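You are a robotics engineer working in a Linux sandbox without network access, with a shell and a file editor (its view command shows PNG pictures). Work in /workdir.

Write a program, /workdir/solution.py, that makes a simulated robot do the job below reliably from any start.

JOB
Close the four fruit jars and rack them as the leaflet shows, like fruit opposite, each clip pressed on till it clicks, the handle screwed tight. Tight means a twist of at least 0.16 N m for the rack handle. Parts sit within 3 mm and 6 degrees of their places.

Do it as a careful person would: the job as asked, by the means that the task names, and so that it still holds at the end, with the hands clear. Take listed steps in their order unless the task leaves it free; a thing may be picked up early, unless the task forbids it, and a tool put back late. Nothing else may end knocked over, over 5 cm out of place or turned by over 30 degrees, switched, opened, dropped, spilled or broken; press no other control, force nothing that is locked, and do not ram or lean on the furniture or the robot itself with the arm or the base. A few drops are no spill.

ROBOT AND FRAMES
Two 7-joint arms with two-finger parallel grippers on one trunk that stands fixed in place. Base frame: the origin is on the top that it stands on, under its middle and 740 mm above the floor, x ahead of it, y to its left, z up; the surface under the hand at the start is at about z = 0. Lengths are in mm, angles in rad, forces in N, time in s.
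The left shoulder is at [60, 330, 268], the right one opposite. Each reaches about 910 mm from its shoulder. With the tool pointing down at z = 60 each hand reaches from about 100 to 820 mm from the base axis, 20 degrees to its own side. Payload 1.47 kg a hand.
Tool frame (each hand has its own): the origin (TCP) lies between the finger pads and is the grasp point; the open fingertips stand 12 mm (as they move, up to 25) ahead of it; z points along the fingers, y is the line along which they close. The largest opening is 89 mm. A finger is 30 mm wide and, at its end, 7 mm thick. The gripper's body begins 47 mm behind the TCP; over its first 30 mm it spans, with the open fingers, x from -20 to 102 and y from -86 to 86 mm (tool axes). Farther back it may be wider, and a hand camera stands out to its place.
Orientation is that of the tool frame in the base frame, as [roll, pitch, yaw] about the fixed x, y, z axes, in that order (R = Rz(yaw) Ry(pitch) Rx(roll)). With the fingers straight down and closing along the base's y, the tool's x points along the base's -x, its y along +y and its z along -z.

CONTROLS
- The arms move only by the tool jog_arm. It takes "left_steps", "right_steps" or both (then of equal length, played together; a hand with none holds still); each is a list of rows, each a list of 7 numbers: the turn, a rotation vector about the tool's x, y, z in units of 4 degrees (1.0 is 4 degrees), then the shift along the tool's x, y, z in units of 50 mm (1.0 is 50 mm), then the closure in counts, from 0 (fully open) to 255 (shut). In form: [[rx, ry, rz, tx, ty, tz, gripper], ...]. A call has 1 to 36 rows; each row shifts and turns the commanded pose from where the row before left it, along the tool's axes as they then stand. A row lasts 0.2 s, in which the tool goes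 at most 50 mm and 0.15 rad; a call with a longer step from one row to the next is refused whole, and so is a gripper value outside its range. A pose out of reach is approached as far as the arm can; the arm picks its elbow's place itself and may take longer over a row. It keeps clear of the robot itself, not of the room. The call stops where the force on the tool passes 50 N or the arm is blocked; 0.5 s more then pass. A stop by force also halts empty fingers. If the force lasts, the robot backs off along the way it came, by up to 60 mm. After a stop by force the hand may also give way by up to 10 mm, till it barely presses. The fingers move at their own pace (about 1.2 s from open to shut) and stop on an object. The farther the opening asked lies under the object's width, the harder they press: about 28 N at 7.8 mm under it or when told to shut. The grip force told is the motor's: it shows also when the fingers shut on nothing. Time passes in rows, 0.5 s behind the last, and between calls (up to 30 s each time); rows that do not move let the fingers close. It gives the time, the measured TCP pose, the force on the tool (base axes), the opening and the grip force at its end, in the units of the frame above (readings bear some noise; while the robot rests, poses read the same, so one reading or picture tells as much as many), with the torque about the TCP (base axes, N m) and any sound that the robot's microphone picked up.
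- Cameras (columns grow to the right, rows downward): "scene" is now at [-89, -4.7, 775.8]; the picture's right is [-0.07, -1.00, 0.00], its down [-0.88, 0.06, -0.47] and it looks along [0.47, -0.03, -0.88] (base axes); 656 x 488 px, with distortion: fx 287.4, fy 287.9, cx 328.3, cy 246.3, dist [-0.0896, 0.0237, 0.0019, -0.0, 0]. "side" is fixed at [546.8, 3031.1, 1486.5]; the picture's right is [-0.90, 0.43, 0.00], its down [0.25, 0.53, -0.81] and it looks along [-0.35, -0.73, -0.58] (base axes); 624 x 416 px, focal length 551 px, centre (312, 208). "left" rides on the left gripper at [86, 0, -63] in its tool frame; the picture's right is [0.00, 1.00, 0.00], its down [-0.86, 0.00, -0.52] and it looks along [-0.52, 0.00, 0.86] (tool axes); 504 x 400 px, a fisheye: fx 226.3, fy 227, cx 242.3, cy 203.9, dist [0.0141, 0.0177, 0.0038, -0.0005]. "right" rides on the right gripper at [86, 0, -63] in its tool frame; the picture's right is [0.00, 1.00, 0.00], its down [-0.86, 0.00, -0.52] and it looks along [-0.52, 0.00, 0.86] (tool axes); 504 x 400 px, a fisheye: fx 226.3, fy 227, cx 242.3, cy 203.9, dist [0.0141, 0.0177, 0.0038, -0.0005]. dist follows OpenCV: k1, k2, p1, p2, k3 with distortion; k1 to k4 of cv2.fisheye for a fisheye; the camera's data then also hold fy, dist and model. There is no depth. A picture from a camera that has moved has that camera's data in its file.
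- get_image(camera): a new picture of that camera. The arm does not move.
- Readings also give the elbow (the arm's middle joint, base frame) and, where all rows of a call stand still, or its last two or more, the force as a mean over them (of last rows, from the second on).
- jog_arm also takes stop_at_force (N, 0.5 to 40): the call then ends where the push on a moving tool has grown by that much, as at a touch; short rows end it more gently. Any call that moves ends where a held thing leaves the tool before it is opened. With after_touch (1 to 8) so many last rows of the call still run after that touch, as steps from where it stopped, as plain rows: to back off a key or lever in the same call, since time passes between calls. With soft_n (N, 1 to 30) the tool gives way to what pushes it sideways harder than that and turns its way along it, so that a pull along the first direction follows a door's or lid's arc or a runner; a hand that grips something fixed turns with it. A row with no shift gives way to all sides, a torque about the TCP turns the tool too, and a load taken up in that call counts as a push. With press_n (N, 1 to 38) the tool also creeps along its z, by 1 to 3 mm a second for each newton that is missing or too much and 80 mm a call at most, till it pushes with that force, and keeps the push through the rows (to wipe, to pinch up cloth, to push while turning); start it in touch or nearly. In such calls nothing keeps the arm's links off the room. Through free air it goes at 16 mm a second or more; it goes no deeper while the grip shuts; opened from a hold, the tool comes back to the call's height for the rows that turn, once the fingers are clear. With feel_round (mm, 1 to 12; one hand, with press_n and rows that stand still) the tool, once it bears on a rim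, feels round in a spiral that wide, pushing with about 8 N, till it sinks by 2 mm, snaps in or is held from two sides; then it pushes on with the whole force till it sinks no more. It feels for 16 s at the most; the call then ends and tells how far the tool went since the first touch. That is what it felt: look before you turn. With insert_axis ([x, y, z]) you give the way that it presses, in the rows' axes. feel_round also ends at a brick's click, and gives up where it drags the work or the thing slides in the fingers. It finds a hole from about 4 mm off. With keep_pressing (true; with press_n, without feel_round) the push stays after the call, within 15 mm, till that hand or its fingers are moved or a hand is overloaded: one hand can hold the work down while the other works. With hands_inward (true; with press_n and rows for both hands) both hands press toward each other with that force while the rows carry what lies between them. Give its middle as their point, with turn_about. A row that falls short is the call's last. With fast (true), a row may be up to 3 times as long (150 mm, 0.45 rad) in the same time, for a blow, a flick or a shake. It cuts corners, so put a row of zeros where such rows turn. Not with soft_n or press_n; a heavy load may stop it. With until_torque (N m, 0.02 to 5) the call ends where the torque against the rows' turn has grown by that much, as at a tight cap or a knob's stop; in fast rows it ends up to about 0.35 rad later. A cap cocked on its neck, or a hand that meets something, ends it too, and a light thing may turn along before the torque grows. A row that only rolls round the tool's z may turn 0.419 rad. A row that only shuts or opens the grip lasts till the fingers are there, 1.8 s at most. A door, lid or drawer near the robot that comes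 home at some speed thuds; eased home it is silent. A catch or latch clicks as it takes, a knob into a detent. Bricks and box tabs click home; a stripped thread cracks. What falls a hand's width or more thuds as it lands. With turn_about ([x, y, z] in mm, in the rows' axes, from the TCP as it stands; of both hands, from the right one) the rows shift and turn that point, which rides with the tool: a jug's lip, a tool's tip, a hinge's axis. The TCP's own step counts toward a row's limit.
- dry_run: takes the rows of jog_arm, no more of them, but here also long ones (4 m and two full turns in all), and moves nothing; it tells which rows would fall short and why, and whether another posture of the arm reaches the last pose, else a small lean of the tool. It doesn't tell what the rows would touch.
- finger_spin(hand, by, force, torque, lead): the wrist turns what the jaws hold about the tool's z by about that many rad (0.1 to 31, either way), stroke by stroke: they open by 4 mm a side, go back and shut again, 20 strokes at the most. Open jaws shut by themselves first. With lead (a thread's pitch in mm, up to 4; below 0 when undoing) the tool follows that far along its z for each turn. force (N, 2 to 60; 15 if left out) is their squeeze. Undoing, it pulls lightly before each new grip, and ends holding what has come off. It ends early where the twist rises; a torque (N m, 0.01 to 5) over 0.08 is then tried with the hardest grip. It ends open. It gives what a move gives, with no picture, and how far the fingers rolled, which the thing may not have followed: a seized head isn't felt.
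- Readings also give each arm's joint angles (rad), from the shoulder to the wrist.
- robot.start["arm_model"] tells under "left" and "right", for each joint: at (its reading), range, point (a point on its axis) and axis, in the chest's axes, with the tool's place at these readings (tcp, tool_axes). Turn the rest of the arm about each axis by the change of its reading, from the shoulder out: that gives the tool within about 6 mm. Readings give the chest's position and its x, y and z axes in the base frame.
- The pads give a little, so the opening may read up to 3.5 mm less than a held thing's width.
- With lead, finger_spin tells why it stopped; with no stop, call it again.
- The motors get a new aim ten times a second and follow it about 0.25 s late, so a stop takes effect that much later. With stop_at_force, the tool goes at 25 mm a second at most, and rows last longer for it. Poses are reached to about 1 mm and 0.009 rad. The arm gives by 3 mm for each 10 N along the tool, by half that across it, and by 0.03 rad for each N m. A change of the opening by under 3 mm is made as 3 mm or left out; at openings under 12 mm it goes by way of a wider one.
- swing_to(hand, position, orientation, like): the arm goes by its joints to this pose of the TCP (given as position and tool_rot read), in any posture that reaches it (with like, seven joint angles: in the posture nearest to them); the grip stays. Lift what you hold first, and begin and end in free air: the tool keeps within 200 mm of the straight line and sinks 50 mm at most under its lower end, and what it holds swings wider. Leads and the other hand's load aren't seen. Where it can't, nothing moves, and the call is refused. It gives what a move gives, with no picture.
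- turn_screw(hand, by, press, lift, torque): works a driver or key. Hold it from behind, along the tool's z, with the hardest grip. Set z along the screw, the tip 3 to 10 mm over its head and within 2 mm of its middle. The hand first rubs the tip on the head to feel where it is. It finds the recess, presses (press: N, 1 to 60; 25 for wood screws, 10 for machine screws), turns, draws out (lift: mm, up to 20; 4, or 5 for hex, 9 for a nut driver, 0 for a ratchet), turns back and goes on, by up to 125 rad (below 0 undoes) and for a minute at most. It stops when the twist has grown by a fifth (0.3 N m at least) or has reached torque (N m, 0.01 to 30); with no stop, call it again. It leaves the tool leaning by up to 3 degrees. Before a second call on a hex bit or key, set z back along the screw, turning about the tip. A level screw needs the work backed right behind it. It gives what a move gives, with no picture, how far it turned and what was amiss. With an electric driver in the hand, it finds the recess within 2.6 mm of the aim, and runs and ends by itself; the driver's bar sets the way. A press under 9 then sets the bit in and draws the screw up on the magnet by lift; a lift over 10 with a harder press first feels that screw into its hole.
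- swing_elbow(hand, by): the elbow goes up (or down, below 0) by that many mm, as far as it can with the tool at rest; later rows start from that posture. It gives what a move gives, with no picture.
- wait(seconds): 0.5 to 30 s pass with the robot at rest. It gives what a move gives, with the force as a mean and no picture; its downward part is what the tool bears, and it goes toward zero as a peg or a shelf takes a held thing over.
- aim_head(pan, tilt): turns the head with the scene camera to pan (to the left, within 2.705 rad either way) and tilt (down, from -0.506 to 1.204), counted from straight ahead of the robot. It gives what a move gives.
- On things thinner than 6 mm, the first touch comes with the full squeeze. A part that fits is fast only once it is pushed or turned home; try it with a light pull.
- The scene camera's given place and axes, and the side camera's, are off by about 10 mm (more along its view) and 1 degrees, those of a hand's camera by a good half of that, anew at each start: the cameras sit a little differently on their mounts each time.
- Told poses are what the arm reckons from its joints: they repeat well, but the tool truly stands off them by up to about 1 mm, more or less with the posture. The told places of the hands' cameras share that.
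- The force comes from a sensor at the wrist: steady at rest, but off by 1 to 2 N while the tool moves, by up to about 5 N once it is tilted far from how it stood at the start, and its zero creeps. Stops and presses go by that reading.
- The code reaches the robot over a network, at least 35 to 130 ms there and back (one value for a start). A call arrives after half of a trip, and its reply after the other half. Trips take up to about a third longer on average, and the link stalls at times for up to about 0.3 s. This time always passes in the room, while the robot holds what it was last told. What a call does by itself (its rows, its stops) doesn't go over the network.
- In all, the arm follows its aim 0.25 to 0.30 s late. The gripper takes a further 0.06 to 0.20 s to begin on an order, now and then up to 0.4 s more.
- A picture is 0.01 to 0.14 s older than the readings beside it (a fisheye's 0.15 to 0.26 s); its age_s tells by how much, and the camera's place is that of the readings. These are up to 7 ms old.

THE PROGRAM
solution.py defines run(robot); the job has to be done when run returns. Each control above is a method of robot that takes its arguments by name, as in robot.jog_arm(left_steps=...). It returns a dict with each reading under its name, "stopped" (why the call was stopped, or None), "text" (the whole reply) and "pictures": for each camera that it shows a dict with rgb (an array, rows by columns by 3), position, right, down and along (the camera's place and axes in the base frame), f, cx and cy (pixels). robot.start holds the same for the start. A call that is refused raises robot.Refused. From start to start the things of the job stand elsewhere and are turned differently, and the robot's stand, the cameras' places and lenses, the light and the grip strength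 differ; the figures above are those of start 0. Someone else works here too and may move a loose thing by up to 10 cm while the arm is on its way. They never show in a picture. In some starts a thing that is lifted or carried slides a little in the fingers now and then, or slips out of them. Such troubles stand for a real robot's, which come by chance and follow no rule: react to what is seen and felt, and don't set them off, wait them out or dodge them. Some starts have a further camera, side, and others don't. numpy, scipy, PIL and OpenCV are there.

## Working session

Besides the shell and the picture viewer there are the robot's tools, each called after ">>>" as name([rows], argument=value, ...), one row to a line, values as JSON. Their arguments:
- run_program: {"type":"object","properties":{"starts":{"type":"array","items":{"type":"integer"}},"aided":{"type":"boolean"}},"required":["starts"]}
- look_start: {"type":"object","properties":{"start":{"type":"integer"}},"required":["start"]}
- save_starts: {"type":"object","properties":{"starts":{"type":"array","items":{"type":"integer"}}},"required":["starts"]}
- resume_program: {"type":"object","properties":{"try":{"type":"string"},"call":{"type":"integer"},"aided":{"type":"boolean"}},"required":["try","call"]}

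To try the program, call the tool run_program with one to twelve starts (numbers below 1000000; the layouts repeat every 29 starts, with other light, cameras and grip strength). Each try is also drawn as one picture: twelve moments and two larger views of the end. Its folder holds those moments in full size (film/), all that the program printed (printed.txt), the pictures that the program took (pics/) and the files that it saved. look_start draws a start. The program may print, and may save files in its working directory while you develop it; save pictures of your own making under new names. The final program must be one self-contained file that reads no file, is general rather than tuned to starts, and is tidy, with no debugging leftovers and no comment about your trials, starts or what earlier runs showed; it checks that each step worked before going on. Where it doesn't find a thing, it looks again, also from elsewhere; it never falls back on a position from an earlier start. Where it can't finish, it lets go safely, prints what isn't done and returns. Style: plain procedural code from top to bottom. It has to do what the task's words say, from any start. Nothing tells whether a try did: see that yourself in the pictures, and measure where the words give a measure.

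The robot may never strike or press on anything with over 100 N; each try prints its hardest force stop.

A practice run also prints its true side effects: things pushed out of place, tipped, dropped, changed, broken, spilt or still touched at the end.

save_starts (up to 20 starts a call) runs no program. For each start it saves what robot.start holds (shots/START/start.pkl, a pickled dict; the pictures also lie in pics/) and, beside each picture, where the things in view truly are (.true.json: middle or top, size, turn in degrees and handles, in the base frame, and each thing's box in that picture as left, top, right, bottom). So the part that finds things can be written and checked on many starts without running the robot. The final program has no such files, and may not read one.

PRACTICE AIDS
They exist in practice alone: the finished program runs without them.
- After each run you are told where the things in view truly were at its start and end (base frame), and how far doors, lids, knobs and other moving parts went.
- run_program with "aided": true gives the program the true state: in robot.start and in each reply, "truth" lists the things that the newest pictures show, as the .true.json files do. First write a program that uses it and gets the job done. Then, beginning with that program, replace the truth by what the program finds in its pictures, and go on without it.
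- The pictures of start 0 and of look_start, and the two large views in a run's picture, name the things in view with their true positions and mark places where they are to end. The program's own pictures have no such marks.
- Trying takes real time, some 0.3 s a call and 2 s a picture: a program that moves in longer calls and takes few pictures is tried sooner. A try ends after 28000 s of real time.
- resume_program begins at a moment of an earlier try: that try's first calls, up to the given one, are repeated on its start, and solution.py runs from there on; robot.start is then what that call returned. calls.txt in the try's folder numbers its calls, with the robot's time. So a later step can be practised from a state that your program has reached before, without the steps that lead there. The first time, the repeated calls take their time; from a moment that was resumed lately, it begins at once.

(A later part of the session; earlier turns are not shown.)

```bash
cd /workdir && cat src/p1_motion.py
```

```text
"""Close four fruit jars and rack them: jars, rings, lids, clips, then the handle.

Lengths are in mm and forces in N. A pose is a pair (position, rotation matrix).
"""
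import cv2
import numpy as np
from scipy import ndimage
from scipy.optimize import least_squares
from scipy.spatial.transform import Rotation

HANDS = ("left", "right")
UP = np.array([0.0, 0.0, 1.0])
DOWN = np.diag([-1.0, 1.0, -1.0])
OPEN = 88.8
CAMERA_AT = np.array([86.0, 0.0, -63.0])
SIGHT_LINE = np.array([-0.342, 0.0, 0.9397])  # from the camera, clear of the fingers
LENS_EDGE = 0.47  # cosine of the widest angle at which a hand's camera is of use
MAST = np.array([(20 - 0.15 * z, 0, z, 55) for z in range(10, 850, 70)], float)
BASES = np.array([(60, y, z, 68) for y in (-330, 330) for z in range(10, 200, 45)], float)
TRUNK = np.r_[MAST, BASES]
WALL_GAP = 18.0  # the wall stands at least this far off the bench's edge
STAND_DEPTH = 195.0  # from the leaflets' feet to the bench's back edge
LEAFLET_LEAN, LEAFLET_TOP = np.radians(20), 325.0
FIXED_POSTS = np.array([(60, 330, 66, 12), (60, 330, 52, 190), (60, -330, 66, 12), (60, -330, 52, 190),
                        (0, 0, 60, 200)], float)
CLUTTER_AREA, CELL = ((-60, 760), (-850, 750)), 6.0
HANDLE_LENGTH = 134.6  # from its foot to the middle of its bar
CLIP_LEG = 28.5  # from its feet to its top plate
HOVER = 85.0  # how far above its work a hand stops to look
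WITHDRAW = 40.0  # how far open fingers draw back from a part, along their own line

SOCKETS = np.array([(44, 44, 8), (-44, 44, 8), (-44, -44, 8), (44, -44, 8)], float)
HOLES = np.array([s + (x, y, 0) for s in SOCKETS for x, y in ((0, 0), (14, 0), (0, 14), (-14, 0), (0, -14))])
JARS = ("cherry", "plum")
LAYERS = (JARS * 2, ("ring",) * 4, ("lid",) * 4, ("clip",) * 4)  # what goes onto the four sockets, in this order
SEATS = {"cherry": 8, "plum": 8, "ring": 68.5, "lid": 71, "clip": 58}  # the height of a racked part's underside
RESTS = {**SEATS, "ring": 77, "clip": 59.4, "handle": 21.8}  # where that is when the part first bears on something
LEDGES = {"cherry": 11, "plum": 11, "lid": 6.3, "handle": 7.2}  # how much higher it rests beside its place
HEIGHTS = {"cherry": 69, "plum": 69, "ring": 3, "lid": 14, "clip": 42}
STUD_TOP = 28.6

state = {}  # the robot, its last reading, and per hand: model, aim, opening, load, camera
world = {}  # what has been seen: walls, obstacles, the rack and the parts


class Trouble(Exception):
    """A step did not work out; the caller may look again and retry."""


class Missing(Exception):
    """A part is not at its place or not in the fingers; it has to be looked for."""


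def miss(kind, place, reason):
    state["missing"] = (kind, place)
    raise Missing(f"the {kind} {reason}")


# ---------------------------------------------------------------- geometry

def turn(axis, degrees):
    return Rotation.from_rotvec(np.asarray(axis, float) * np.radians(degrees)).as_matrix()


def unit(v):
    return v / (np.linalg.norm(v, axis=-1, keepdims=True) + 1e-12)


def heading(degrees):
    return np.array([np.cos(np.radians(degrees)), np.sin(np.radians(degrees)), 0.0])


def bearing(v):
    return float(np.degrees(np.arctan2(v[1], v[0])))


def at_height(p, z):
    return np.array([p[0], p[1], z], float)


def apart(p, q):
    return float(np.hypot(p[0] - q[0], p[1] - q[1]))


def angle_between(r0, r1):
    return float(np.degrees(Rotation.from_matrix(r0.T @ r1).magnitude()))


def tip_reach(width):
    """How far the fingertips stand ahead of the TCP at this opening."""
    return float(np.interp(width, [0, 6, 16, 26, 37, 47, 58, 68, 78, 89],
                           [23.9, 24.3, 24.8, 24.6, 23.9, 23.0, 21.2, 18.8, 15.8, 11.8]))


# ---------------------------------------------------------------- kinematics

def load_arm(start, hand):
    model = start["arm_model"][hand]
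    chest = np.array(start["chest position"])
    axes = unit(np.array(model["axis"]))
    cross = np.array([np.cross(np.eye(3), axis) for axis in axes])
    return {"at": np.array(model["at"]), "range": np.array(model["range"]), "axes": axes,
            "points": np.array(model["point"]) + chest, "cross": cross, "cross2": cross @ cross,
            "tcp": np.array(model["tcp"]) + chest, "side": float(np.sign(axes[0, 2])),
            "tool": Rotation.from_matrix(np.array(model["tool_axes"]).T).as_matrix()}


def forward(hand, q):
    """Tool positions, tool rotations, joint points and joint axes for rows of joint angles."""
    arm = state[hand]["arm"]
    change = (np.atleast_2d(q) - arm["at"])[:, :, None, None]
    n = len(change)
    rot, shift = np.tile(np.eye(3), (n, 1, 1)), np.zeros((n, 3))
    points, axes = np.empty((n, 7, 3)), np.empty((n, 7, 3))
    for j in range(7):
        points[:, j] = rot @ arm["points"][j] + shift
        axes[:, j] = rot @ arm["axes"][j]
        rot = rot @ (np.eye(3) + np.sin(change[:, j]) * arm["cross"][j]
                     + (1 - np.cos(change[:, j])) * arm["cross2"][j])
        shift = points[:, j] - rot @ arm["points"][j]
    return rot @ arm["tcp"] + shift, rot @ arm["tool"], points, axes


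def inverse(hand, p, r, q, steps=25):
    """Joint angles for the poses (p, r) from the guesses q; the third joint keeps its guess."""
    q = np.array(np.atleast_2d(q), float)
    for _ in range(steps):
        now_p, now_r, points, axes = forward(hand, q)
        twist = Rotation.from_matrix(r @ now_r.transpose(0, 2, 1)).as_rotvec()
        error = np.concatenate([(p - now_p) / 300, twist], 1)
        jac = np.concatenate([np.cross(axes, now_p[:, None] - points) / 300, axes], 2)
        jac[:, 2] = 0
        gram = jac.transpose(0, 2, 1) @ jac + 3e-4 * np.eye(6)
        step = (jac @ np.linalg.solve(gram, error[..., None]))[..., 0]
        q += step * np.minimum(1, 0.5 / (np.abs(step).max(1, keepdims=True) + 1e-9))
    q[:, ::2] = (q[:, ::2] + np.pi) % (2 * np.pi) - np.pi
    return q, (np.abs(error).max(1) < 2e-3) & (limit_margin(hand, q) > 0.1)


def limit_margin(hand, q):
    limits = state[hand]["arm"]["range"]
    return np.minimum(q - limits[:, 0], limits[:, 1] - q).min(-1)


def postures(hand, p, r):
    """Elbow-up postures for the poses (p, r): their joint angles and the pose each belongs to."""
    arm = state[hand]["arm"]
    wrist = p - 250 * r[:, :, 2] - arm["points"][0]
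    facing = arm["side"] * np.arctan2(wrist[:, 1], wrist[:, 0])
    styles = [(0.0, 0.0)] + [(s * swivel, s * roll) for s in (1, -1)
                             for swivel, roll in ((0, 1.6), (0.5, 0), (1.0, 0), (0.8, -2.8), (1.3, -2.6))]
    guesses = np.array([[a - 0.8 * swivel, -0.2, swivel, 2.0, roll, 1.0 if abs(roll) < 2 else -0.8, 0.0]
                        for a in facing for swivel, roll in styles])
    index = np.repeat(np.arange(len(p)), len(styles))
    _, now_r, _, axes = forward(hand, guesses)
    twist = Rotation.from_matrix(r[index] @ now_r.transpose(0, 2, 1)).as_rotvec()
    guesses[:, 6] = (twist * axes[:, 6]).sum(1)
    q, good = inverse(hand, p[index], r[index], guesses)
    good &= (q[:, 3] > 0.55) & (np.abs(q[:, 0]) < 2.5)
    return q[good], index[good]


def awkwardness(hand, q):
    """A cost that is small for plain postures away from the joints' ends and full stretch."""
    return (0.5 * np.abs(q[:, 2]) + 0.3 * np.abs(q[:, 4]) + 4 * np.maximum(0, 0.45 - limit_margin(hand, q))
            + 2 * np.maximum(0, 1.0 - q[:, 3]) + np.maximum(0, 0.3 - q[:, 5]))


# ---------------------------------------------------------------- clearance

def hand_balls(width):
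    """The gripper and its camera as balls (x, y, z, radius) in the tool frame."""
    tip, y = tip_reach(width), width / 2
    balls = [(0, 0, -150, 42), (0, 0, -112, 40), (86, 0, -72, 22), (48, 0, -92, 16), (0, 0, -67, 21),
             (-45, 0, -112, 18)]
    for s in (-1, 1):
        balls += [(x, s * (y + 3.5), tip - back, 4) for x in (-11, 0, 11) for back in (4, 13)]
        balls += [(x, s * (y + 6), tip - 28, 7) for x in (-8, 8)]
        balls += [(0, s * (y + 10), tip - 46, 15), (0, s * (44 + y / 2), -62, 20), (0, s * 30, -80, 26)]
    return np.array(balls, float)


def place_balls(balls, p, r):
    centres = p[:, None] + np.einsum("nij,kj->nki", r, balls[:, :3])
    return centres, balls[:, 3]


def arm_balls(hand, q):
    """The arm's links as balls, from the shoulder to the wrist, and the tool poses."""
    p, r, points, axes = forward(hand, q)
    side = state[hand]["arm"]["side"]
    shoulder, elbow, wrist, flange = points[:, 1], points[:, 3], points[:, 5], points[:, 6]
    upper, fore, z = axes[:, 2] * side, axes[:, 4] * side, r[:, :, 2]
    a2, a4, a6 = axes[:, 1] * side, axes[:, 3] * side, axes[:, 5] * side
    root = wrist - 342.5 * fore
    balls = [(shoulder, 56), (shoulder + 85 * a2, 56), (shoulder + 85 * a2 + 80 * upper, 56),
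             (shoulder + 25 * a2 + 135 * upper, 56), (shoulder + 190 * upper, 50),
             (shoulder + 250 * upper, 54), (elbow, 56), (elbow - 85 * a4, 56),
             (root + 70 * fore - 75 * a4, 56), (root + 120 * fore - 10 * a4, 54), (root + 180 * fore, 46),
             (root + 235 * fore, 44), (root + 285 * fore - 60 * a6, 34), (wrist - 60 * a6, 42), (wrist, 48),
             (flange - 125 * z, 40), (flange - 90 * z, 47), (flange - 45 * z, 44)]
    return np.stack([c for c, _ in balls], 1), np.array([size for _, size in balls], float), p, r


def gap_to_room(centres, radii, skip=()):
    """Per row, the least gap from the balls to the walls, the leaflets, the clutter and the parts."""
    parts = [part for part in world["parts"] if not any(part is skipped for skipped in skip)]
    cells = (centres - (CLUTTER_AREA[0][0], CLUTTER_AREA[1][0], 0)) / CELL
    gap = ndimage.map_coordinates(world["clutter"], cells.transpose(2, 0, 1), order=1, mode="nearest")
    for planes in world["solids"] + [planes for part in parts for planes in solids_of(part)]:
        gap = np.minimum(gap, (centres @ planes[:, :3].T - planes[:, 3]).max(-1))
    for posts in [FIXED_POSTS[:2], FIXED_POSTS[2:4], FIXED_POSTS[4:]] + [np.array(posts_of(part)) for part in parts]:
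        extent = np.ptp(posts[:, :2], axis=0).max() + posts[:, 2].max()
        near = ((np.abs(centres[..., :2] - posts[0, :2]).max(-1) < extent + radii + 40)
                & (centres[..., 2] < posts[:, 3].max() + radii + 40))
        points = centres[near][:, None]
        side = np.hypot(points[..., 0] - posts[:, 0], points[..., 1] - posts[:, 1]) - posts[:, 2]
        above = points[..., 2] - posts[:, 3]
        outside = np.hypot(np.maximum(side, 0), np.maximum(above, 0))
        gap[near] = np.minimum(gap[near], (outside + np.minimum(np.maximum(side, above), 0)).min(1))
    return np.minimum((gap - radii).min(1), 40)


def gap_between(centres, radii, others, other_radii):
    distance = np.linalg.norm(centres[:, :, None] - others[..., None, :, :], axis=-1)
    return (distance - radii[:, None] - other_radii).min((1, 2))


def bench_gap(p, r, width):
    """How high the gripper, bar its fingers, stays above the bench."""
    centres, radii = place_balls(hand_balls(width), p, r)
    return (centres[:, :, 2] - radii)[:, radii > 10].min(1)


def hand_gap(p, r, width, skip=()):
    return np.minimum(gap_to_room(*place_balls(hand_balls(width), p, r), skip), bench_gap(p, r, width))


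def arm_gap(hand, q):
    """The gap of the arm's links to the room, and of arm and gripper to the rest of the robot."""
    centres, radii, p, r = arm_balls(hand, q)
    gap = np.minimum(gap_to_room(centres[:, 2:], radii[2:]), (centres[:, 4:, 2] - radii[4:]).min(1)) - 8
    balls = hand_balls(OPEN)
    grip, grip_radii = place_balls(balls[balls[:, 3] > 10], p, r)
    whole, whole_radii = np.concatenate([centres[:, 2:], grip], 1), np.r_[radii[2:], grip_radii]
    gap = np.minimum(gap, gap_between(whole[:, 10:], whole_radii[10:], centres[:, :5], radii[:5]) - 25)
    gap = np.minimum(gap, gap_between(whole[:, 8:], whole_radii[8:], BASES[:, :3], BASES[:, 3]) - 12)
    gap = np.minimum(gap, gap_between(grip, grip_radii, centres[:, 5:12], radii[5:12]))
    for refused in state[hand]["refused"]:
        gap = np.minimum(gap, 200 * np.abs((q - refused) * (1, 1, 1, 1, 0.6, 0.6, 0.4)).max(1) - 30)
    links, link_radii, other_p, other_r = arm_balls(other(hand), state[other(hand)]["rest"])
    fingers, finger_radii = place_balls(balls[balls[:, 3] > 10], other_p, other_r)
    rest = np.concatenate([links[0], fingers[0], MAST[2:, :3]])
    return np.minimum(gap, gap_between(whole, whole_radii, rest, np.r_[link_radii, finger_radii, MAST[2:, 3] - 15]) - 28)


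def travel_gaps(hand, q):
    """Per posture, the gaps of gripper and load to the room and the bench, the arm's gap, and one for tipping."""
    p, r, _, _ = forward(hand, q)
    load = state[hand]["load"]
    balls = hand_balls(reading(hand, "grip_width"))
    balls = np.concatenate([balls[balls[:, 3] > 5], [[0, 0, 12, 16]]] + ([load["balls"]] if load else []))
    centres, radii = place_balls(balls, p, r)
    upright = r[:, 2] @ load["rot"][:, 2] if load and load["level"] else np.ones(len(q))
    return np.c_[gap_to_room(centres, radii), (centres[:, :, 2] - radii).min(1) - 50, arm_gap(hand, q),
                 (upright - np.cos(np.radians(11))) * 3000]


# ---------------------------------------------------------------- moving

def command(name, **arguments):
    try:
        reply = getattr(state["robot"], name)(**arguments)
    except state["robot"].Refused as refusal:
        raise Trouble(f"{name} was refused: {refusal}") from None
    if "left_position" in reply:
        state["reading"] = reply
    if reply.get("heard"):
        state["heard"] = True
    if "left the tool" in (reply.get("stopped") or "") and state[state["working"]]["load"]:
        lose_load(state["working"])
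    return reply


def lose_load(hand):
    load, (p, r) = state[hand]["load"], pose(hand)
    state[hand]["load"] = None
    miss(load["kind"], p + r @ load["at"], "has slipped out of the fingers")


def reading(hand, name):
    return state["reading"][f"{hand}_{name}"]


def joints(hand):
    return np.array(reading(hand, "joint angles"))


def pose(hand):
    return np.array(reading(hand, "position")), Rotation.from_euler("xyz", reading(hand, "tool_rot")).as_matrix()


def counts(width):
    return float(np.clip(255 * (1 - width / OPEN), 0, 255))


def grip(hand, width):
    """Drive the fingers to this opening (0: the hardest grip) and return the opening they reach."""
    state[hand]["opening"] = width
    reply = command("jog_arm", **{f"{hand}_steps": [[0, 0, 0, 0, 0, 0, counts(width)]]})
    if reply["stopped"]:
        state[hand]["aim"] = pose(hand)
    return reading(hand, "grip_width")


def rows_to(hand, p, r, step):
    """The rows that take the tool from where it is aimed to the pose (p, r) on a straight line."""
    p0, r0 = state[hand]["aim"]
    twist = Rotation.from_matrix(r0.T @ r).as_rotvec()
    n = int(np.clip(np.ceil(max(np.linalg.norm(p - p0) / step, np.linalg.norm(twist) / 0.1)), 1, 36))
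    return [[*(np.degrees(twist / n) / 4).tolist(),
             *((p - p0) @ r0 @ Rotation.from_rotvec(twist * i / n).as_matrix() / n / 50).tolist(),
             counts(state[hand]["opening"])] for i in range(n)]


def glide(hand, p, r=None, step=25.0, **options):
    """Move the tool on a straight line; returns the reply, whose "stopped" tells of a touch."""
    r = state[hand]["aim"][1] if r is None else r
    reply = command("jog_arm", **{f"{hand}_steps": rows_to(hand, p, r, step)}, **options)
    short = "out of reach" in reply["text"]
    state[hand]["aim"] = pose(hand) if reply["stopped"] or short else (np.array(p, float), r)
    if short and np.linalg.norm(pose(hand)[0] - p) > 3 and not reply["stopped"]:
        raise Trouble("the arm falls short")
    return reply


def check_reach(hand, p, r):
    if "fall short" in command("dry_run", **{f"{hand}_steps": rows_to(hand, p, r, 10.0)})["text"]:
        raise Trouble("the arm would fall short")


def settle(hand, p, r, point=0 * UP):
    """Go with care to a nearby pose, exact at a point of the tool; tells whether the way there was free."""
    if glide(hand, p, r, step=8.0, stop_at_force=8)["stopped"]:
        return False
    for _ in range(2):
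        error = p - pose(hand)[0] + (r - pose(hand)[1]) @ point
        if np.linalg.norm(error) > 0.4:
            glide(hand, state[hand]["aim"][0] + error)
    return True


def shift(hand, way, **options):
    return glide(hand, state[hand]["aim"][0] + way, **options)


def feel(hand, way, force):
    """Move slowly, stopping at a touch of about that force; tells whether there was one."""
    return bool(shift(hand, way, step=2.0, stop_at_force=force)["stopped"])


def line_of(q0, q1):
    return np.linspace(q0, q1, int(np.abs(q1 - q0).max() / 0.07) + 3)


def free_legs(hand, legs, floors, wanted):
    """Which straight legs in joint space keep the wanted distance; near tight ends less is asked."""
    if not legs:
        return np.zeros(0, bool)
    lines = [line_of(a, b) for a, b in legs]
    q = np.concatenate(lines)
    for end, gaps in floors:
        wanted = np.minimum(wanted, gaps - 2 + 25 * np.abs(q - end)[:, :6].max(1, keepdims=True))
    bad = (travel_gaps(hand, q) < wanted).any(1)
    return np.array([not part.any() for part in np.split(bad, np.cumsum([len(line) for line in lines])[:-1])])


def waypoints(hand, starts, ends, spread, random):
    """Postures scattered about and above the lines from some of the starts to some of the ends."""
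    first, last = (random.choice(postures, 60) for postures in (starts, ends))
    share = random.uniform(0, 1, (60, 7))
    share[:30] = share[:30, :1].round()
    via = first + share * (last - first)
    p, r, _, _ = forward(hand, via)
    p += random.normal(0, 150 * spread, p.shape) + UP * random.uniform(np.where(p[:, 2:] > 400, -150, 20), 200)
    load = state[hand]["load"]
    if load and load["level"]:
        r = np.array([turn(UP, bearing(x)) @ load["rot"].T for x in r @ load["rot"][:, 0]])
    via[:, 2] += random.normal(0, spread, 60)
    via, good = inverse(hand, p, r, via, 15)
    return via[good]


def find_route(hand, goal):
    """Postures that lead to the goal: straight, else along two trees of paths grown from either end."""
    start, random = joints(hand), np.random.default_rng(0)
    floors = list(zip((start, goal), travel_gaps(hand, np.array([start, goal]))))
    if free_legs(hand, [(start, goal)], floors, 22.0)[0]:
        return [goal]
    trees = [[[start]], [[goal]]]
    tips = lambda paths: np.array([path[-1] for path in paths])
    for spread, wanted in ((0.15, 22), (0.4, 22), (0.8, 22), (0.4, 15), (0.6, 15), (0.3, 9), (0.6, 9), (0.8, 9)):
        via = waypoints(hand, *map(tips, trees), spread, random)
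        via = via[travel_gaps(hand, via).min(1) > wanted] if len(via) else via
        for paths in trees:
            grown = [paths[k] + [v] for v in via for k in np.argsort(np.abs(tips(paths) - v).sum(1))[:2]]
            free = free_legs(hand, [path[-2:] for path in grown], floors, wanted)
            paths += list({path[-1].tobytes(): path for path, ok in zip(grown, free) if ok}.values())
        routes = sorted(((a, b) for a in trees[0] for b in trees[1]), key=lambda pair: (
            2 * np.abs(pair[0][-1] - pair[1][-1]).sum() + np.abs(np.diff(pair[0] + pair[1][::-1], axis=0)).sum()))[:60]
        for (a, b), free in zip(routes, free_legs(hand, [(a[-1], b[-1]) for a, b in routes], floors, wanted)):
            if free:
                return (a + b[::-1][np.array_equal(a[-1], b[-1]):])[1:]
    raise Trouble("no clear way for the arm")


def travel(hand, goal, p, r):
    """Swing the arm through free air into the posture goal, which holds the tool at (p, r)."""
    stops = [joints(hand)]
    for q in find_route(hand, goal):
        line = line_of(stops[-1], q)
        places, turns, points, _ = forward(hand, line)
        paces = [np.linalg.norm(np.diff(track, axis=0), axis=1).sum() / most for track, most in (
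            (places, 190), (points[:, 5], 150), (turns[:, :, 2], 0.55), (line[:, :6], 0.9), (line[:, 6:], 1.6))]
        stops += list(np.linspace(stops[-1], q, int(max(paces)) + 2)[1:])
    places, turns, _, _ = forward(hand, np.array(stops))
    places[-1], turns[-1] = p, r
    for q, place, rot in list(zip(stops, places, turns))[1:]:
        try:
            reply = command("swing_to", hand=hand, position=place.tolist(), like=q.tolist(),
                            orientation=Rotation.from_matrix(rot).as_euler("xyz").tolist())
        except Trouble:
            state[hand]["refused"] = state[hand]["refused"][-7:] + [q]
            raise
        state[hand]["aim"] = pose(hand) if reply["stopped"] else (place, rot)
        if reply["stopped"]:
            raise Trouble(reply["stopped"])


def rank_poses(hand, options, skip=(), least=1.0, most=40):
    """Sort out the options that the arm can take up; the best come first.

    An option holds the working pose "p", "r", the way "back" from it to where the hand hovers,
    the fingers' "opening" and a "cost". Those returned also hold the hovering posture "q", and
    a cost raised by tight gaps and awkward postures.
    """
    if not options:
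        return []
    p, r, back, opening = (np.array([o[key] for o in options]) for key in ("p", "r", "back", "opening"))
    away, gap = -WITHDRAW * r[:, :, 2], np.zeros(len(options))
    for width in set(opening):
        same = opening == width
        gap[same] = np.min([hand_gap((p + way)[same], r[same], width, skip)
                            for way in (0 * back, 0.15 * back, 0.5 * back, back, away)], 0)
    cost = np.array([o["cost"] for o in options]) + 12 / (np.maximum(gap, 0) + 2)
    order = [i for i in np.argsort(cost) if gap[i] >= least]
    ranked = []
    for first in range(0, min(len(order), 6 * most), most):
        chosen = np.array(order[first:first + most])
        low, index = postures(hand, p[chosen], r[chosen])
        if not len(low):
            continue
        index = chosen[index]
        high, good = inverse(hand, p[index] + back[index], r[index], low, 12)
        drawn, clear = inverse(hand, p[index] + away[index], r[index], low, 8)
        room = np.min([arm_gap(hand, q) for q in (low, high, drawn)], 0)
        total = (cost[index] + np.maximum(awkwardness(hand, low), awkwardness(hand, high))
                 + 10 / (np.maximum(room, 0) + 5) + 0.06 * np.abs(high - joints(hand)).sum(1))
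        good &= clear & (room > 0) & (np.abs(high - low).max(1) < 1.0)
        ranked += [{**options[index[k]], "q": high[k], "cost": total[k], "number": index[k], "skip": skip}
                   for k in np.flatnonzero(good)]
        if len({o["number"] for o in ranked}) >= 6:
            break
    return sorted(ranked, key=lambda o: o["cost"])


def hover_at(hand, ranked, what):
    """Travel to the hovering pose of the first option that works, and return that option."""
    reason = "out of reach"
    for option in ranked[:6]:
        try:
            travel(hand, option["q"], option["p"] + option["back"], option["r"])
            return option
        except Trouble as trouble:
            reason = str(trouble)
    raise Trouble(f"can't get to {what}: {reason}")
```

```bash
cd /workdir && cat src/p2_camera.py src/p3_room.py
```

```text
# ---------------------------------------------------------------- cameras

def camera_pose(view, offset=None):
    """Where the camera of a view truly was, given how it sits on its mount."""
    offset = state[view["hand"]]["mount"] if offset is None else offset
    return view["place"] + view["axes"] @ offset[:3], view["axes"] @ Rotation.from_rotvec(offset[3:]).as_matrix()


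def project(view, points, offset=None):
    """The pixels at which a fisheye view shows these points."""
    eye, axes = camera_pose(view, offset)
    local = (points - eye) @ axes
    across = np.hypot(local[..., 0], local[..., 1]) + 1e-9
    angle = np.arctan2(across, local[..., 2])
    radius = angle * np.polyval([*view["dist"][::-1], 1], np.minimum(angle, 1.4) ** 2)
    return local[..., :2] * (radius / across)[..., None] * view["focal"] + view["centre"]


def pixel_rays(view):
    """For each pixel of a view, the direction it looks in, in the camera's axes."""
    rows, columns = view["rgb"].shape[:2]
    flat = (np.dstack(np.meshgrid(np.arange(columns), np.arange(rows))) - view["centre"]) / view["focal"]
    radius = np.linalg.norm(flat, axis=-1) + 1e-9
    angle = radius
    for _ in range(6):
        angle = radius / np.polyval([*view["dist"][::-1], 1], angle ** 2)
    return np.dstack([flat * (np.sin(angle) / radius)[..., None], np.cos(angle)]).astype(np.float32)


def covered(view, centres, radii):
    """The pixels of a view that these balls cover."""
    eye, axes = camera_pose(view)
    local = (centres - eye) @ axes
    distance = np.linalg.norm(local, axis=1)
    outside = distance > radii + 5
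    limit = np.sqrt(1 - (radii[outside] / distance[outside]) ** 2).astype(np.float32)
    rays = state[view["hand"]]["rays"][::2, ::2]
    mask = (rays @ unit(local[outside]).T.astype(np.float32) > limit).any(-1)
    return cv2.resize(mask.astype(np.uint8), view["rgb"].shape[1::-1], interpolation=cv2.INTER_NEAREST) > 0


def make_view(hand, picture):
    """A hand camera's picture as brightness and two hues, blank where the robot itself is in it."""
    axes = Rotation.from_matrix(np.array([picture[key] for key in ("right", "down", "along")]).T).as_matrix()
    p, r = pose(hand)
    view = {"hand": hand, "rgb": picture["rgb"], "place": p + r @ CAMERA_AT, "axes": axes, "pose": (p, r),
            "focal": np.array([picture["f"], picture["fy"]]), "centre": np.array([picture["cx"], picture["cy"]]),
            "dist": np.array(picture["dist"])}
    if "rays" not in state[hand]:
        state[hand]["rays"] = pixel_rays(view)
    red, green, blue = np.log(picture["rgb"].astype(np.float32) + 6).transpose(2, 0, 1)
    view["colour"] = np.dstack([(red + green + blue) / 3, red - green, green - blue])
    hidden = covered(view, *arms_cover(hand)) | (state[hand]["rays"][..., 2] < LENS_EDGE)
    view["colour"][hidden] = np.nan
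    if "wood" not in state[hand]:
        state[hand]["wood"] = wood_colour(view)
    view["colour"] -= state[hand]["wood"]
    handle_in_front = cv2.dilate((bar_blue(view) > 0.4).astype(np.uint8), np.ones((13, 13))) > 0
    hidden |= covered(view, TRUNK[:, :3], TRUNK[:, 3]) & ~handle_in_front
    view["colour"][hidden] = np.nan
    fringe = cv2.dilate(hidden.astype(np.uint8), np.ones((25, 25))) > 0
    black = cv2.morphologyEx((view["colour"][..., 0] < -1.0).astype(np.uint8), cv2.MORPH_OPEN, np.ones((3, 3)))
    black &= (np.abs(cv2.blur(red - blue, (5, 5))) < 0.3) & fringe
    if not state[hand]["mount"].any():
        view["colour"][cv2.dilate(black, np.ones((5, 5))) > 0] = np.nan
    return view


def arms_cover(looking):
    """Both arms as balls that cover them in the looking hand's view."""
    parts = []
    for hand in HANDS:
        links, radii, p, r = arm_balls(hand, joints(hand))
        balls = hand_balls(reading(hand, "grip_width"))
        if hand == looking:
            p, r = (part[None] for part in pose(hand))
            balls = finger_cover(reading(hand, "grip_width"))
        else:
            balls[:, 3] += 12
        parts += [np.c_[links[0], radii + 6][:12 if hand == looking else None],
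                  np.c_[place_balls(balls, p, r)[0][0], balls[:, 3]]]
    balls = np.concatenate(parts)
    return balls[:, :3], balls[:, 3]


def finger_cover(width):
    """Balls in the tool frame that hide the hand's own fingers and body from its camera."""
    tip, y = tip_reach(width), width / 2
    balls = [(0, side, -70, 36) for side in (-40, -20, 0, 20, 40)]
    for s in (-1, 1):
        balls += [(x, s * (y + 4 + back / 12), tip - back, 5.5 + back / 12)
                  for x in (-12, -6, 0, 6, 12) for back in range(3, 40, 5)]
        balls += [(x, s * (y + 12), tip - 48, 15) for x in (-8, 8)]
        balls += [(x, s * (y * (1 - k / 6) + 12 + 14 * k), tip - 48 - 9 * k, 15) for x in (-8, 8) for k in (1, 2, 3)]
    return np.array(balls, float)


def wood_colour(view):
    """The commonest colour of the bench in front of the robot, which other colours are told against."""
    colours = sample(view, bench_grid((50, 550), (-480, 400), 5)).reshape(-1, 3)
    colours = colours[np.isfinite(colours[:, 0])]
    middle = np.median(colours[colours[:, 2] > np.median(colours[:, 2]) - 0.05], 0)
    for _ in range(5):
        middle = np.median(colours[np.abs(colours - middle)[:, 1:].max(1) < 0.1], 0)
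    return middle


def take_view(hand):
    return make_view(hand, command("get_image", camera=hand)["pictures"][hand])


def sample(view, points, image=None):
    """What a view (or an image made from it) shows at these points; NaN where it shows nothing."""
    image = view["colour"] if image is None else image
    pixels = project(view, points).reshape(-1, 2).astype(np.float32)
    padded = np.resize(pixels, (len(pixels) // 1000 + 1, 1000, 2))
    values = cv2.remap(image, padded, None, cv2.INTER_LINEAR, borderValue=(np.nan,) * 4)
    return values.reshape(-1, *image.shape[2:])[:len(pixels)].reshape(points.shape[:-1] + image.shape[2:])


def bench_grid(xs, ys, step, z=0.0):
    x, y = np.meshgrid(np.arange(*xs, step), np.arange(*ys, step), indexing="ij")
    return np.dstack([x, y, np.full(x.shape, float(z))])


def ramp(values, zero, one):
    return np.clip((values - zero) / (one - zero), 0, 1)


def mean_seen(values, axis=-1, least=0.4):
    """The mean of what is not NaN; it fades where less than that share was seen."""
    seen = np.isfinite(values)
    return np.where(seen, values, 0).sum(axis) / np.maximum(seen.sum(axis), least * values.shape[axis])


def best_fit(score, start, reach, step, rounds=3):
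    """The parameters near start that score highest, and their score: a wide grid, then finer ones."""
    best, reach, step = np.array(start, float), np.array(reach, float), np.array(step, float)
    for _ in range(rounds + 1):
        ranges = [np.arange(-(a // b), a // b + 1) * b for a, b in zip(reach, step)]
        tries = best + np.stack(np.meshgrid(*ranges, indexing="ij"), -1).reshape(-1, len(best))
        scores = np.concatenate([score(part) for part in np.array_split(tries, len(tries) // 1500 + 1)])
        best = tries[scores.argmax()]
        reach, step = np.where(reach > 0, step * 0.81, 0), step * 0.4
    return best, float(scores.max())


def laid_out(points, poses):
    """A thing's points (x, y, z) for each of the poses (x, y, yaw in degrees)."""
    cos, sin = (f(np.radians(poses[:, 2:3])) for f in (np.cos, np.sin))
    x = poses[:, :1] + cos * points[:, 0] - sin * points[:, 1]
    y = poses[:, 1:2] + sin * points[:, 0] + cos * points[:, 1]
    return np.stack([x, y, np.broadcast_to(points[:, 2], x.shape)], -1)


def circle(radius, z, count=48):
    angles = np.arange(count) * 2 * np.pi / count
    return np.c_[radius * np.cos(angles), radius * np.sin(angles), np.full(count, float(z))]


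# ---------------------------------------------------------------- the room

def find_edge(views, outward, offsets, stretch):
    """The straight line where the wood ends, going outward: its normal, its offset and its clearness."""
    offsets, found = np.arange(*offsets, 3.0), []
    for angle in np.arange(-6, 6.1, 1.0):
        normal = heading(outward + angle)
        points = offsets[:, None, None] * normal + np.arange(*stretch, 8.0)[:, None] * np.cross(UP, normal)
        steps = []
        for view in views:
            colour = sample(view, points)
            wood = colour[..., 2] + 0.2 * np.minimum(colour[..., 0], 0.1)
            steps.append(np.clip(wood[:-4] - wood[4:], -0.1, 0.2) * (colour[:-4, :, 2] > -0.15))
        steps = np.concatenate(steps, 1)
        score = ndimage.gaussian_filter1d(np.nansum(steps, 1) / (np.isfinite(steps).sum(1) + 25), 1)
        found.append((normal, offsets[score.argmax() + 2], score.max()))
    return max(found, key=lambda edge: edge[2])


def find_leaflets(views, normal, foot, start):
    """The stretches along the line of their feet, from start on, that the leaflets take up."""
    along = np.arange(start, 1000, 5.0)
    points = (foot + np.arange(6, 16, 3))[:, None, None] * normal + along[:, None] * np.cross(UP, normal)
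    paper = np.concatenate([sample(view, points)[..., 2] for view in views])
    paper = np.where(np.isfinite(paper).any(0), mean_seen(np.where(np.isnan(paper), np.nan, paper < -0.17), 0, 1e-3), 1)
    labels, count = ndimage.label(ndimage.binary_closing(paper > 0.5, np.ones(8)))
    spans = [along[labels == k + 1] for k in range(count)]
    return [(span[0] - 3, span[-1] + 3) for span in spans if len(span) > 36]


def map_room(views):
    """Put the walls and the leaflets, which lean back on their stands, into the world."""
    side, edge, clear = find_edge(views, -90, (400, 950), (0, 700))
    if clear < 0.04:
        side, edge = heading(-90), 60 - min(pose("right")[0][1], -400)
    ahead, foot, clear = find_edge(views, 0, (420, 680), (-edge + 200, 500))
    world["solids"] = [np.array([[*-side, -edge - WALL_GAP]]), np.array([[*-ahead, -foot - STAND_DEPTH]])]
    world["bench"] = {"side": side, "edge": edge, "ahead": ahead, "foot": foot, "leaflets": []}
    left = np.cross(UP, ahead)
    face = UP * np.sin(LEAFLET_LEAN) - ahead * np.cos(LEAFLET_LEAN)
    for low, high in find_leaflets(views, ahead, foot, -edge) if clear > 0.04 else []:
        world["bench"]["leaflets"].append((low, high))
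        world["solids"].append(np.array([[*face, face @ ahead * (foot - 2)], [*left, high], [*-left, -low],
                                         [*UP, LEAFLET_TOP]]))


def on_bench(points, margin=0.0):
    """Whether these points lie over the open part of the bench, by that margin."""
    bench = world["bench"]
    depth, along = points @ bench["ahead"], points @ np.cross(UP, bench["ahead"])
    inside = (points @ bench["side"] < bench["edge"] - margin) & (depth < bench["foot"] + STAND_DEPTH - margin)
    inside &= points[..., 0] > -60 + margin
    for low, high in bench["leaflets"]:
        inside &= (depth < bench["foot"] - margin) | (along < low - margin) | (along > high + margin)
    return inside


def blank_leaflets(view):
    """Blank out the leaflets in a view, for their drawings look like the parts."""
    eye, axes = camera_pose(view)
    rays = state[view["hand"]]["rays"][::2, ::2] @ axes.T.astype(np.float32)
    back = world["solids"][1] * -1
    for planes in world["solids"][2:]:
        planes = np.concatenate([planes, back, [(*-UP, 0)]])
        speed = rays @ planes[:, :3].T
        when = (planes[:, 3] - planes[:, :3] @ eye) / (speed + 1e-9)
        inside = np.where(speed < 0, when, 0).max(-1) < np.where(speed > 0, when, 1e9).min(-1)
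        view["colour"][np.kron(inside, np.ones((2, 2), bool))[:view["rgb"].shape[0], :view["rgb"].shape[1]]] = np.nan
    return view


def mosaic(views, image_of, grid):
    """The mean of a feature over the views, at the points of a grid."""
    return mean_seen(np.array([sample(view, grid, image_of(view)) for view in views]), 0, 1e-3)


def peaks(score, grid, least, spacing):
    """The grid points at which the score peaks, with their scores, highest first."""
    size = int(spacing / (grid[1, 0, 0] - grid[0, 0, 0])) * 2 + 1
    found = np.argwhere((score == ndimage.maximum_filter(score, size)) & (score > least))
    return sorted(((grid[i, j], float(score[i, j])) for i, j in found), key=lambda peak: -peak[1])


def disc_mean(image, step, inner, outer):
    """For each cell of an image, the mean over a ring with these radii about it."""
    reach = np.arange(-(outer // step), outer // step + 1) * step
    radius = np.hypot(*np.meshgrid(reach, reach))
    kernel = ((radius >= inner) & (radius <= outer)).astype(np.float32)
    return cv2.filter2D(image.astype(np.float32), -1, kernel / kernel.sum(), borderType=cv2.BORDER_CONSTANT)


# ---------------------------------------------------------------- the rack

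def greyness(view):
    red, yellow = view["colour"][..., 1], view["colour"][..., 2]
    return np.minimum(ramp(yellow, -0.05, -0.25), np.minimum(ramp(red, 0.05, -0.05), ramp(red, -0.36, -0.28)))


def hole_darkness(view):
    light = view["colour"][..., 0]
    filled = np.nan_to_num(light, nan=-3)
    around = cv2.morphologyEx(cv2.GaussianBlur(filled, (0, 0), 1), cv2.MORPH_CLOSE, np.ones((15, 15)))
    return 1 - np.exp(np.minimum(light - around, 0))


def spot_rack(views):
    """Where the rack's grey plate roughly is, or None."""
    grid = bench_grid((0, 750), (-850, 650), 5, 6)
    grey = mosaic(views, greyness, grid) * on_bench(grid)
    found = peaks(disc_mean(grey, 5, 0, 95) - disc_mean(grey, 5, 105, 125), grid, 0.3, 100)
    return found[0][0] if found else None


def hole_score(view, holes):
    """A function that tells how well these holes in the rack's sockets fit a view for rows of (x, y, yaw)."""
    dark = hole_darkness(view)
    rims = np.concatenate([holes + step for step in circle(6.5, 0, 4) @ turn(UP, 45)])
    return lambda poses: (mean_seen(sample(view, laid_out(holes, poses), dark))
                          - mean_seen(sample(view, laid_out(rims, poses), dark)))


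def fit_holes(view, start, reach):
    """The empty rack's pose (x, y, yaw) in one view, and how well it fits."""
    return best_fit(hole_score(view, HOLES), start, reach, (2.5, 2.5, 2.5), 2)


def sockets():
    rack = world["rack"]
    return rack["at"] + SOCKETS @ turn(UP, rack["yaw"]).T


def hole_pixels(view, rack):
    """Which of the rack's holes a view shows clearly, and at which pixels."""
    dark, numbers, pixels = hole_darkness(view), [], []
    patch = bench_grid((-6, 6.1), (-6, 6.1), 0.5)
    patch = patch[np.linalg.norm(patch, axis=-1) <= 6]
    for number, hole in enumerate(laid_out(HOLES, rack[None])[0]):
        for _ in range(3):
            values = sample(view, hole + patch, dark)
            weights = np.clip(values / (values.max() + 1e-6) - 0.35, 0, 0.35)
            if not (values.max() > 0.25 and 0.12 < (weights > 0.15).mean() < 0.55):
                break
            step = weights @ patch / weights.sum()
            hole = hole + step
        else:
            if np.linalg.norm(step) < 0.25:
                numbers.append(number)
                pixels.append(project(view, hole))
    return numbers, np.array(pixels).reshape(-1, 2)


def fit_mount(views, rack):
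    """From several views of the empty rack: how the camera sits, the rack's pose, and the misfit."""
    hand, seen = views[0]["hand"], []
    for view in views:
        rough, score = fit_holes(view, rack, (20, 20, 8))
        if score > 0.1:
            seen.append((view, *hole_pixels(view, rough)))
    seen = [(view, numbers, pixels) for view, numbers, pixels in seen if len(numbers) >= 6]
    if len(seen) < 3:
        raise Trouble("the rack's holes don't show")

    def misfit(x):
        holes = laid_out(HOLES, x[None, 6:])[0]
        errors = [(project(view, holes[numbers], x[:6]) - pixels).ravel() for view, numbers, pixels in seen]
        return np.concatenate(errors + [x[:6] / [20, 20, 20, 0.03, 0.03, 0.03]])

    result = least_squares(misfit, np.r_[state[hand]["mount"], rack], loss="cauchy", f_scale=0.5, x_scale="jac")
    return result.x[:6], result.x[6:], float(np.median(np.abs(result.fun)))
```

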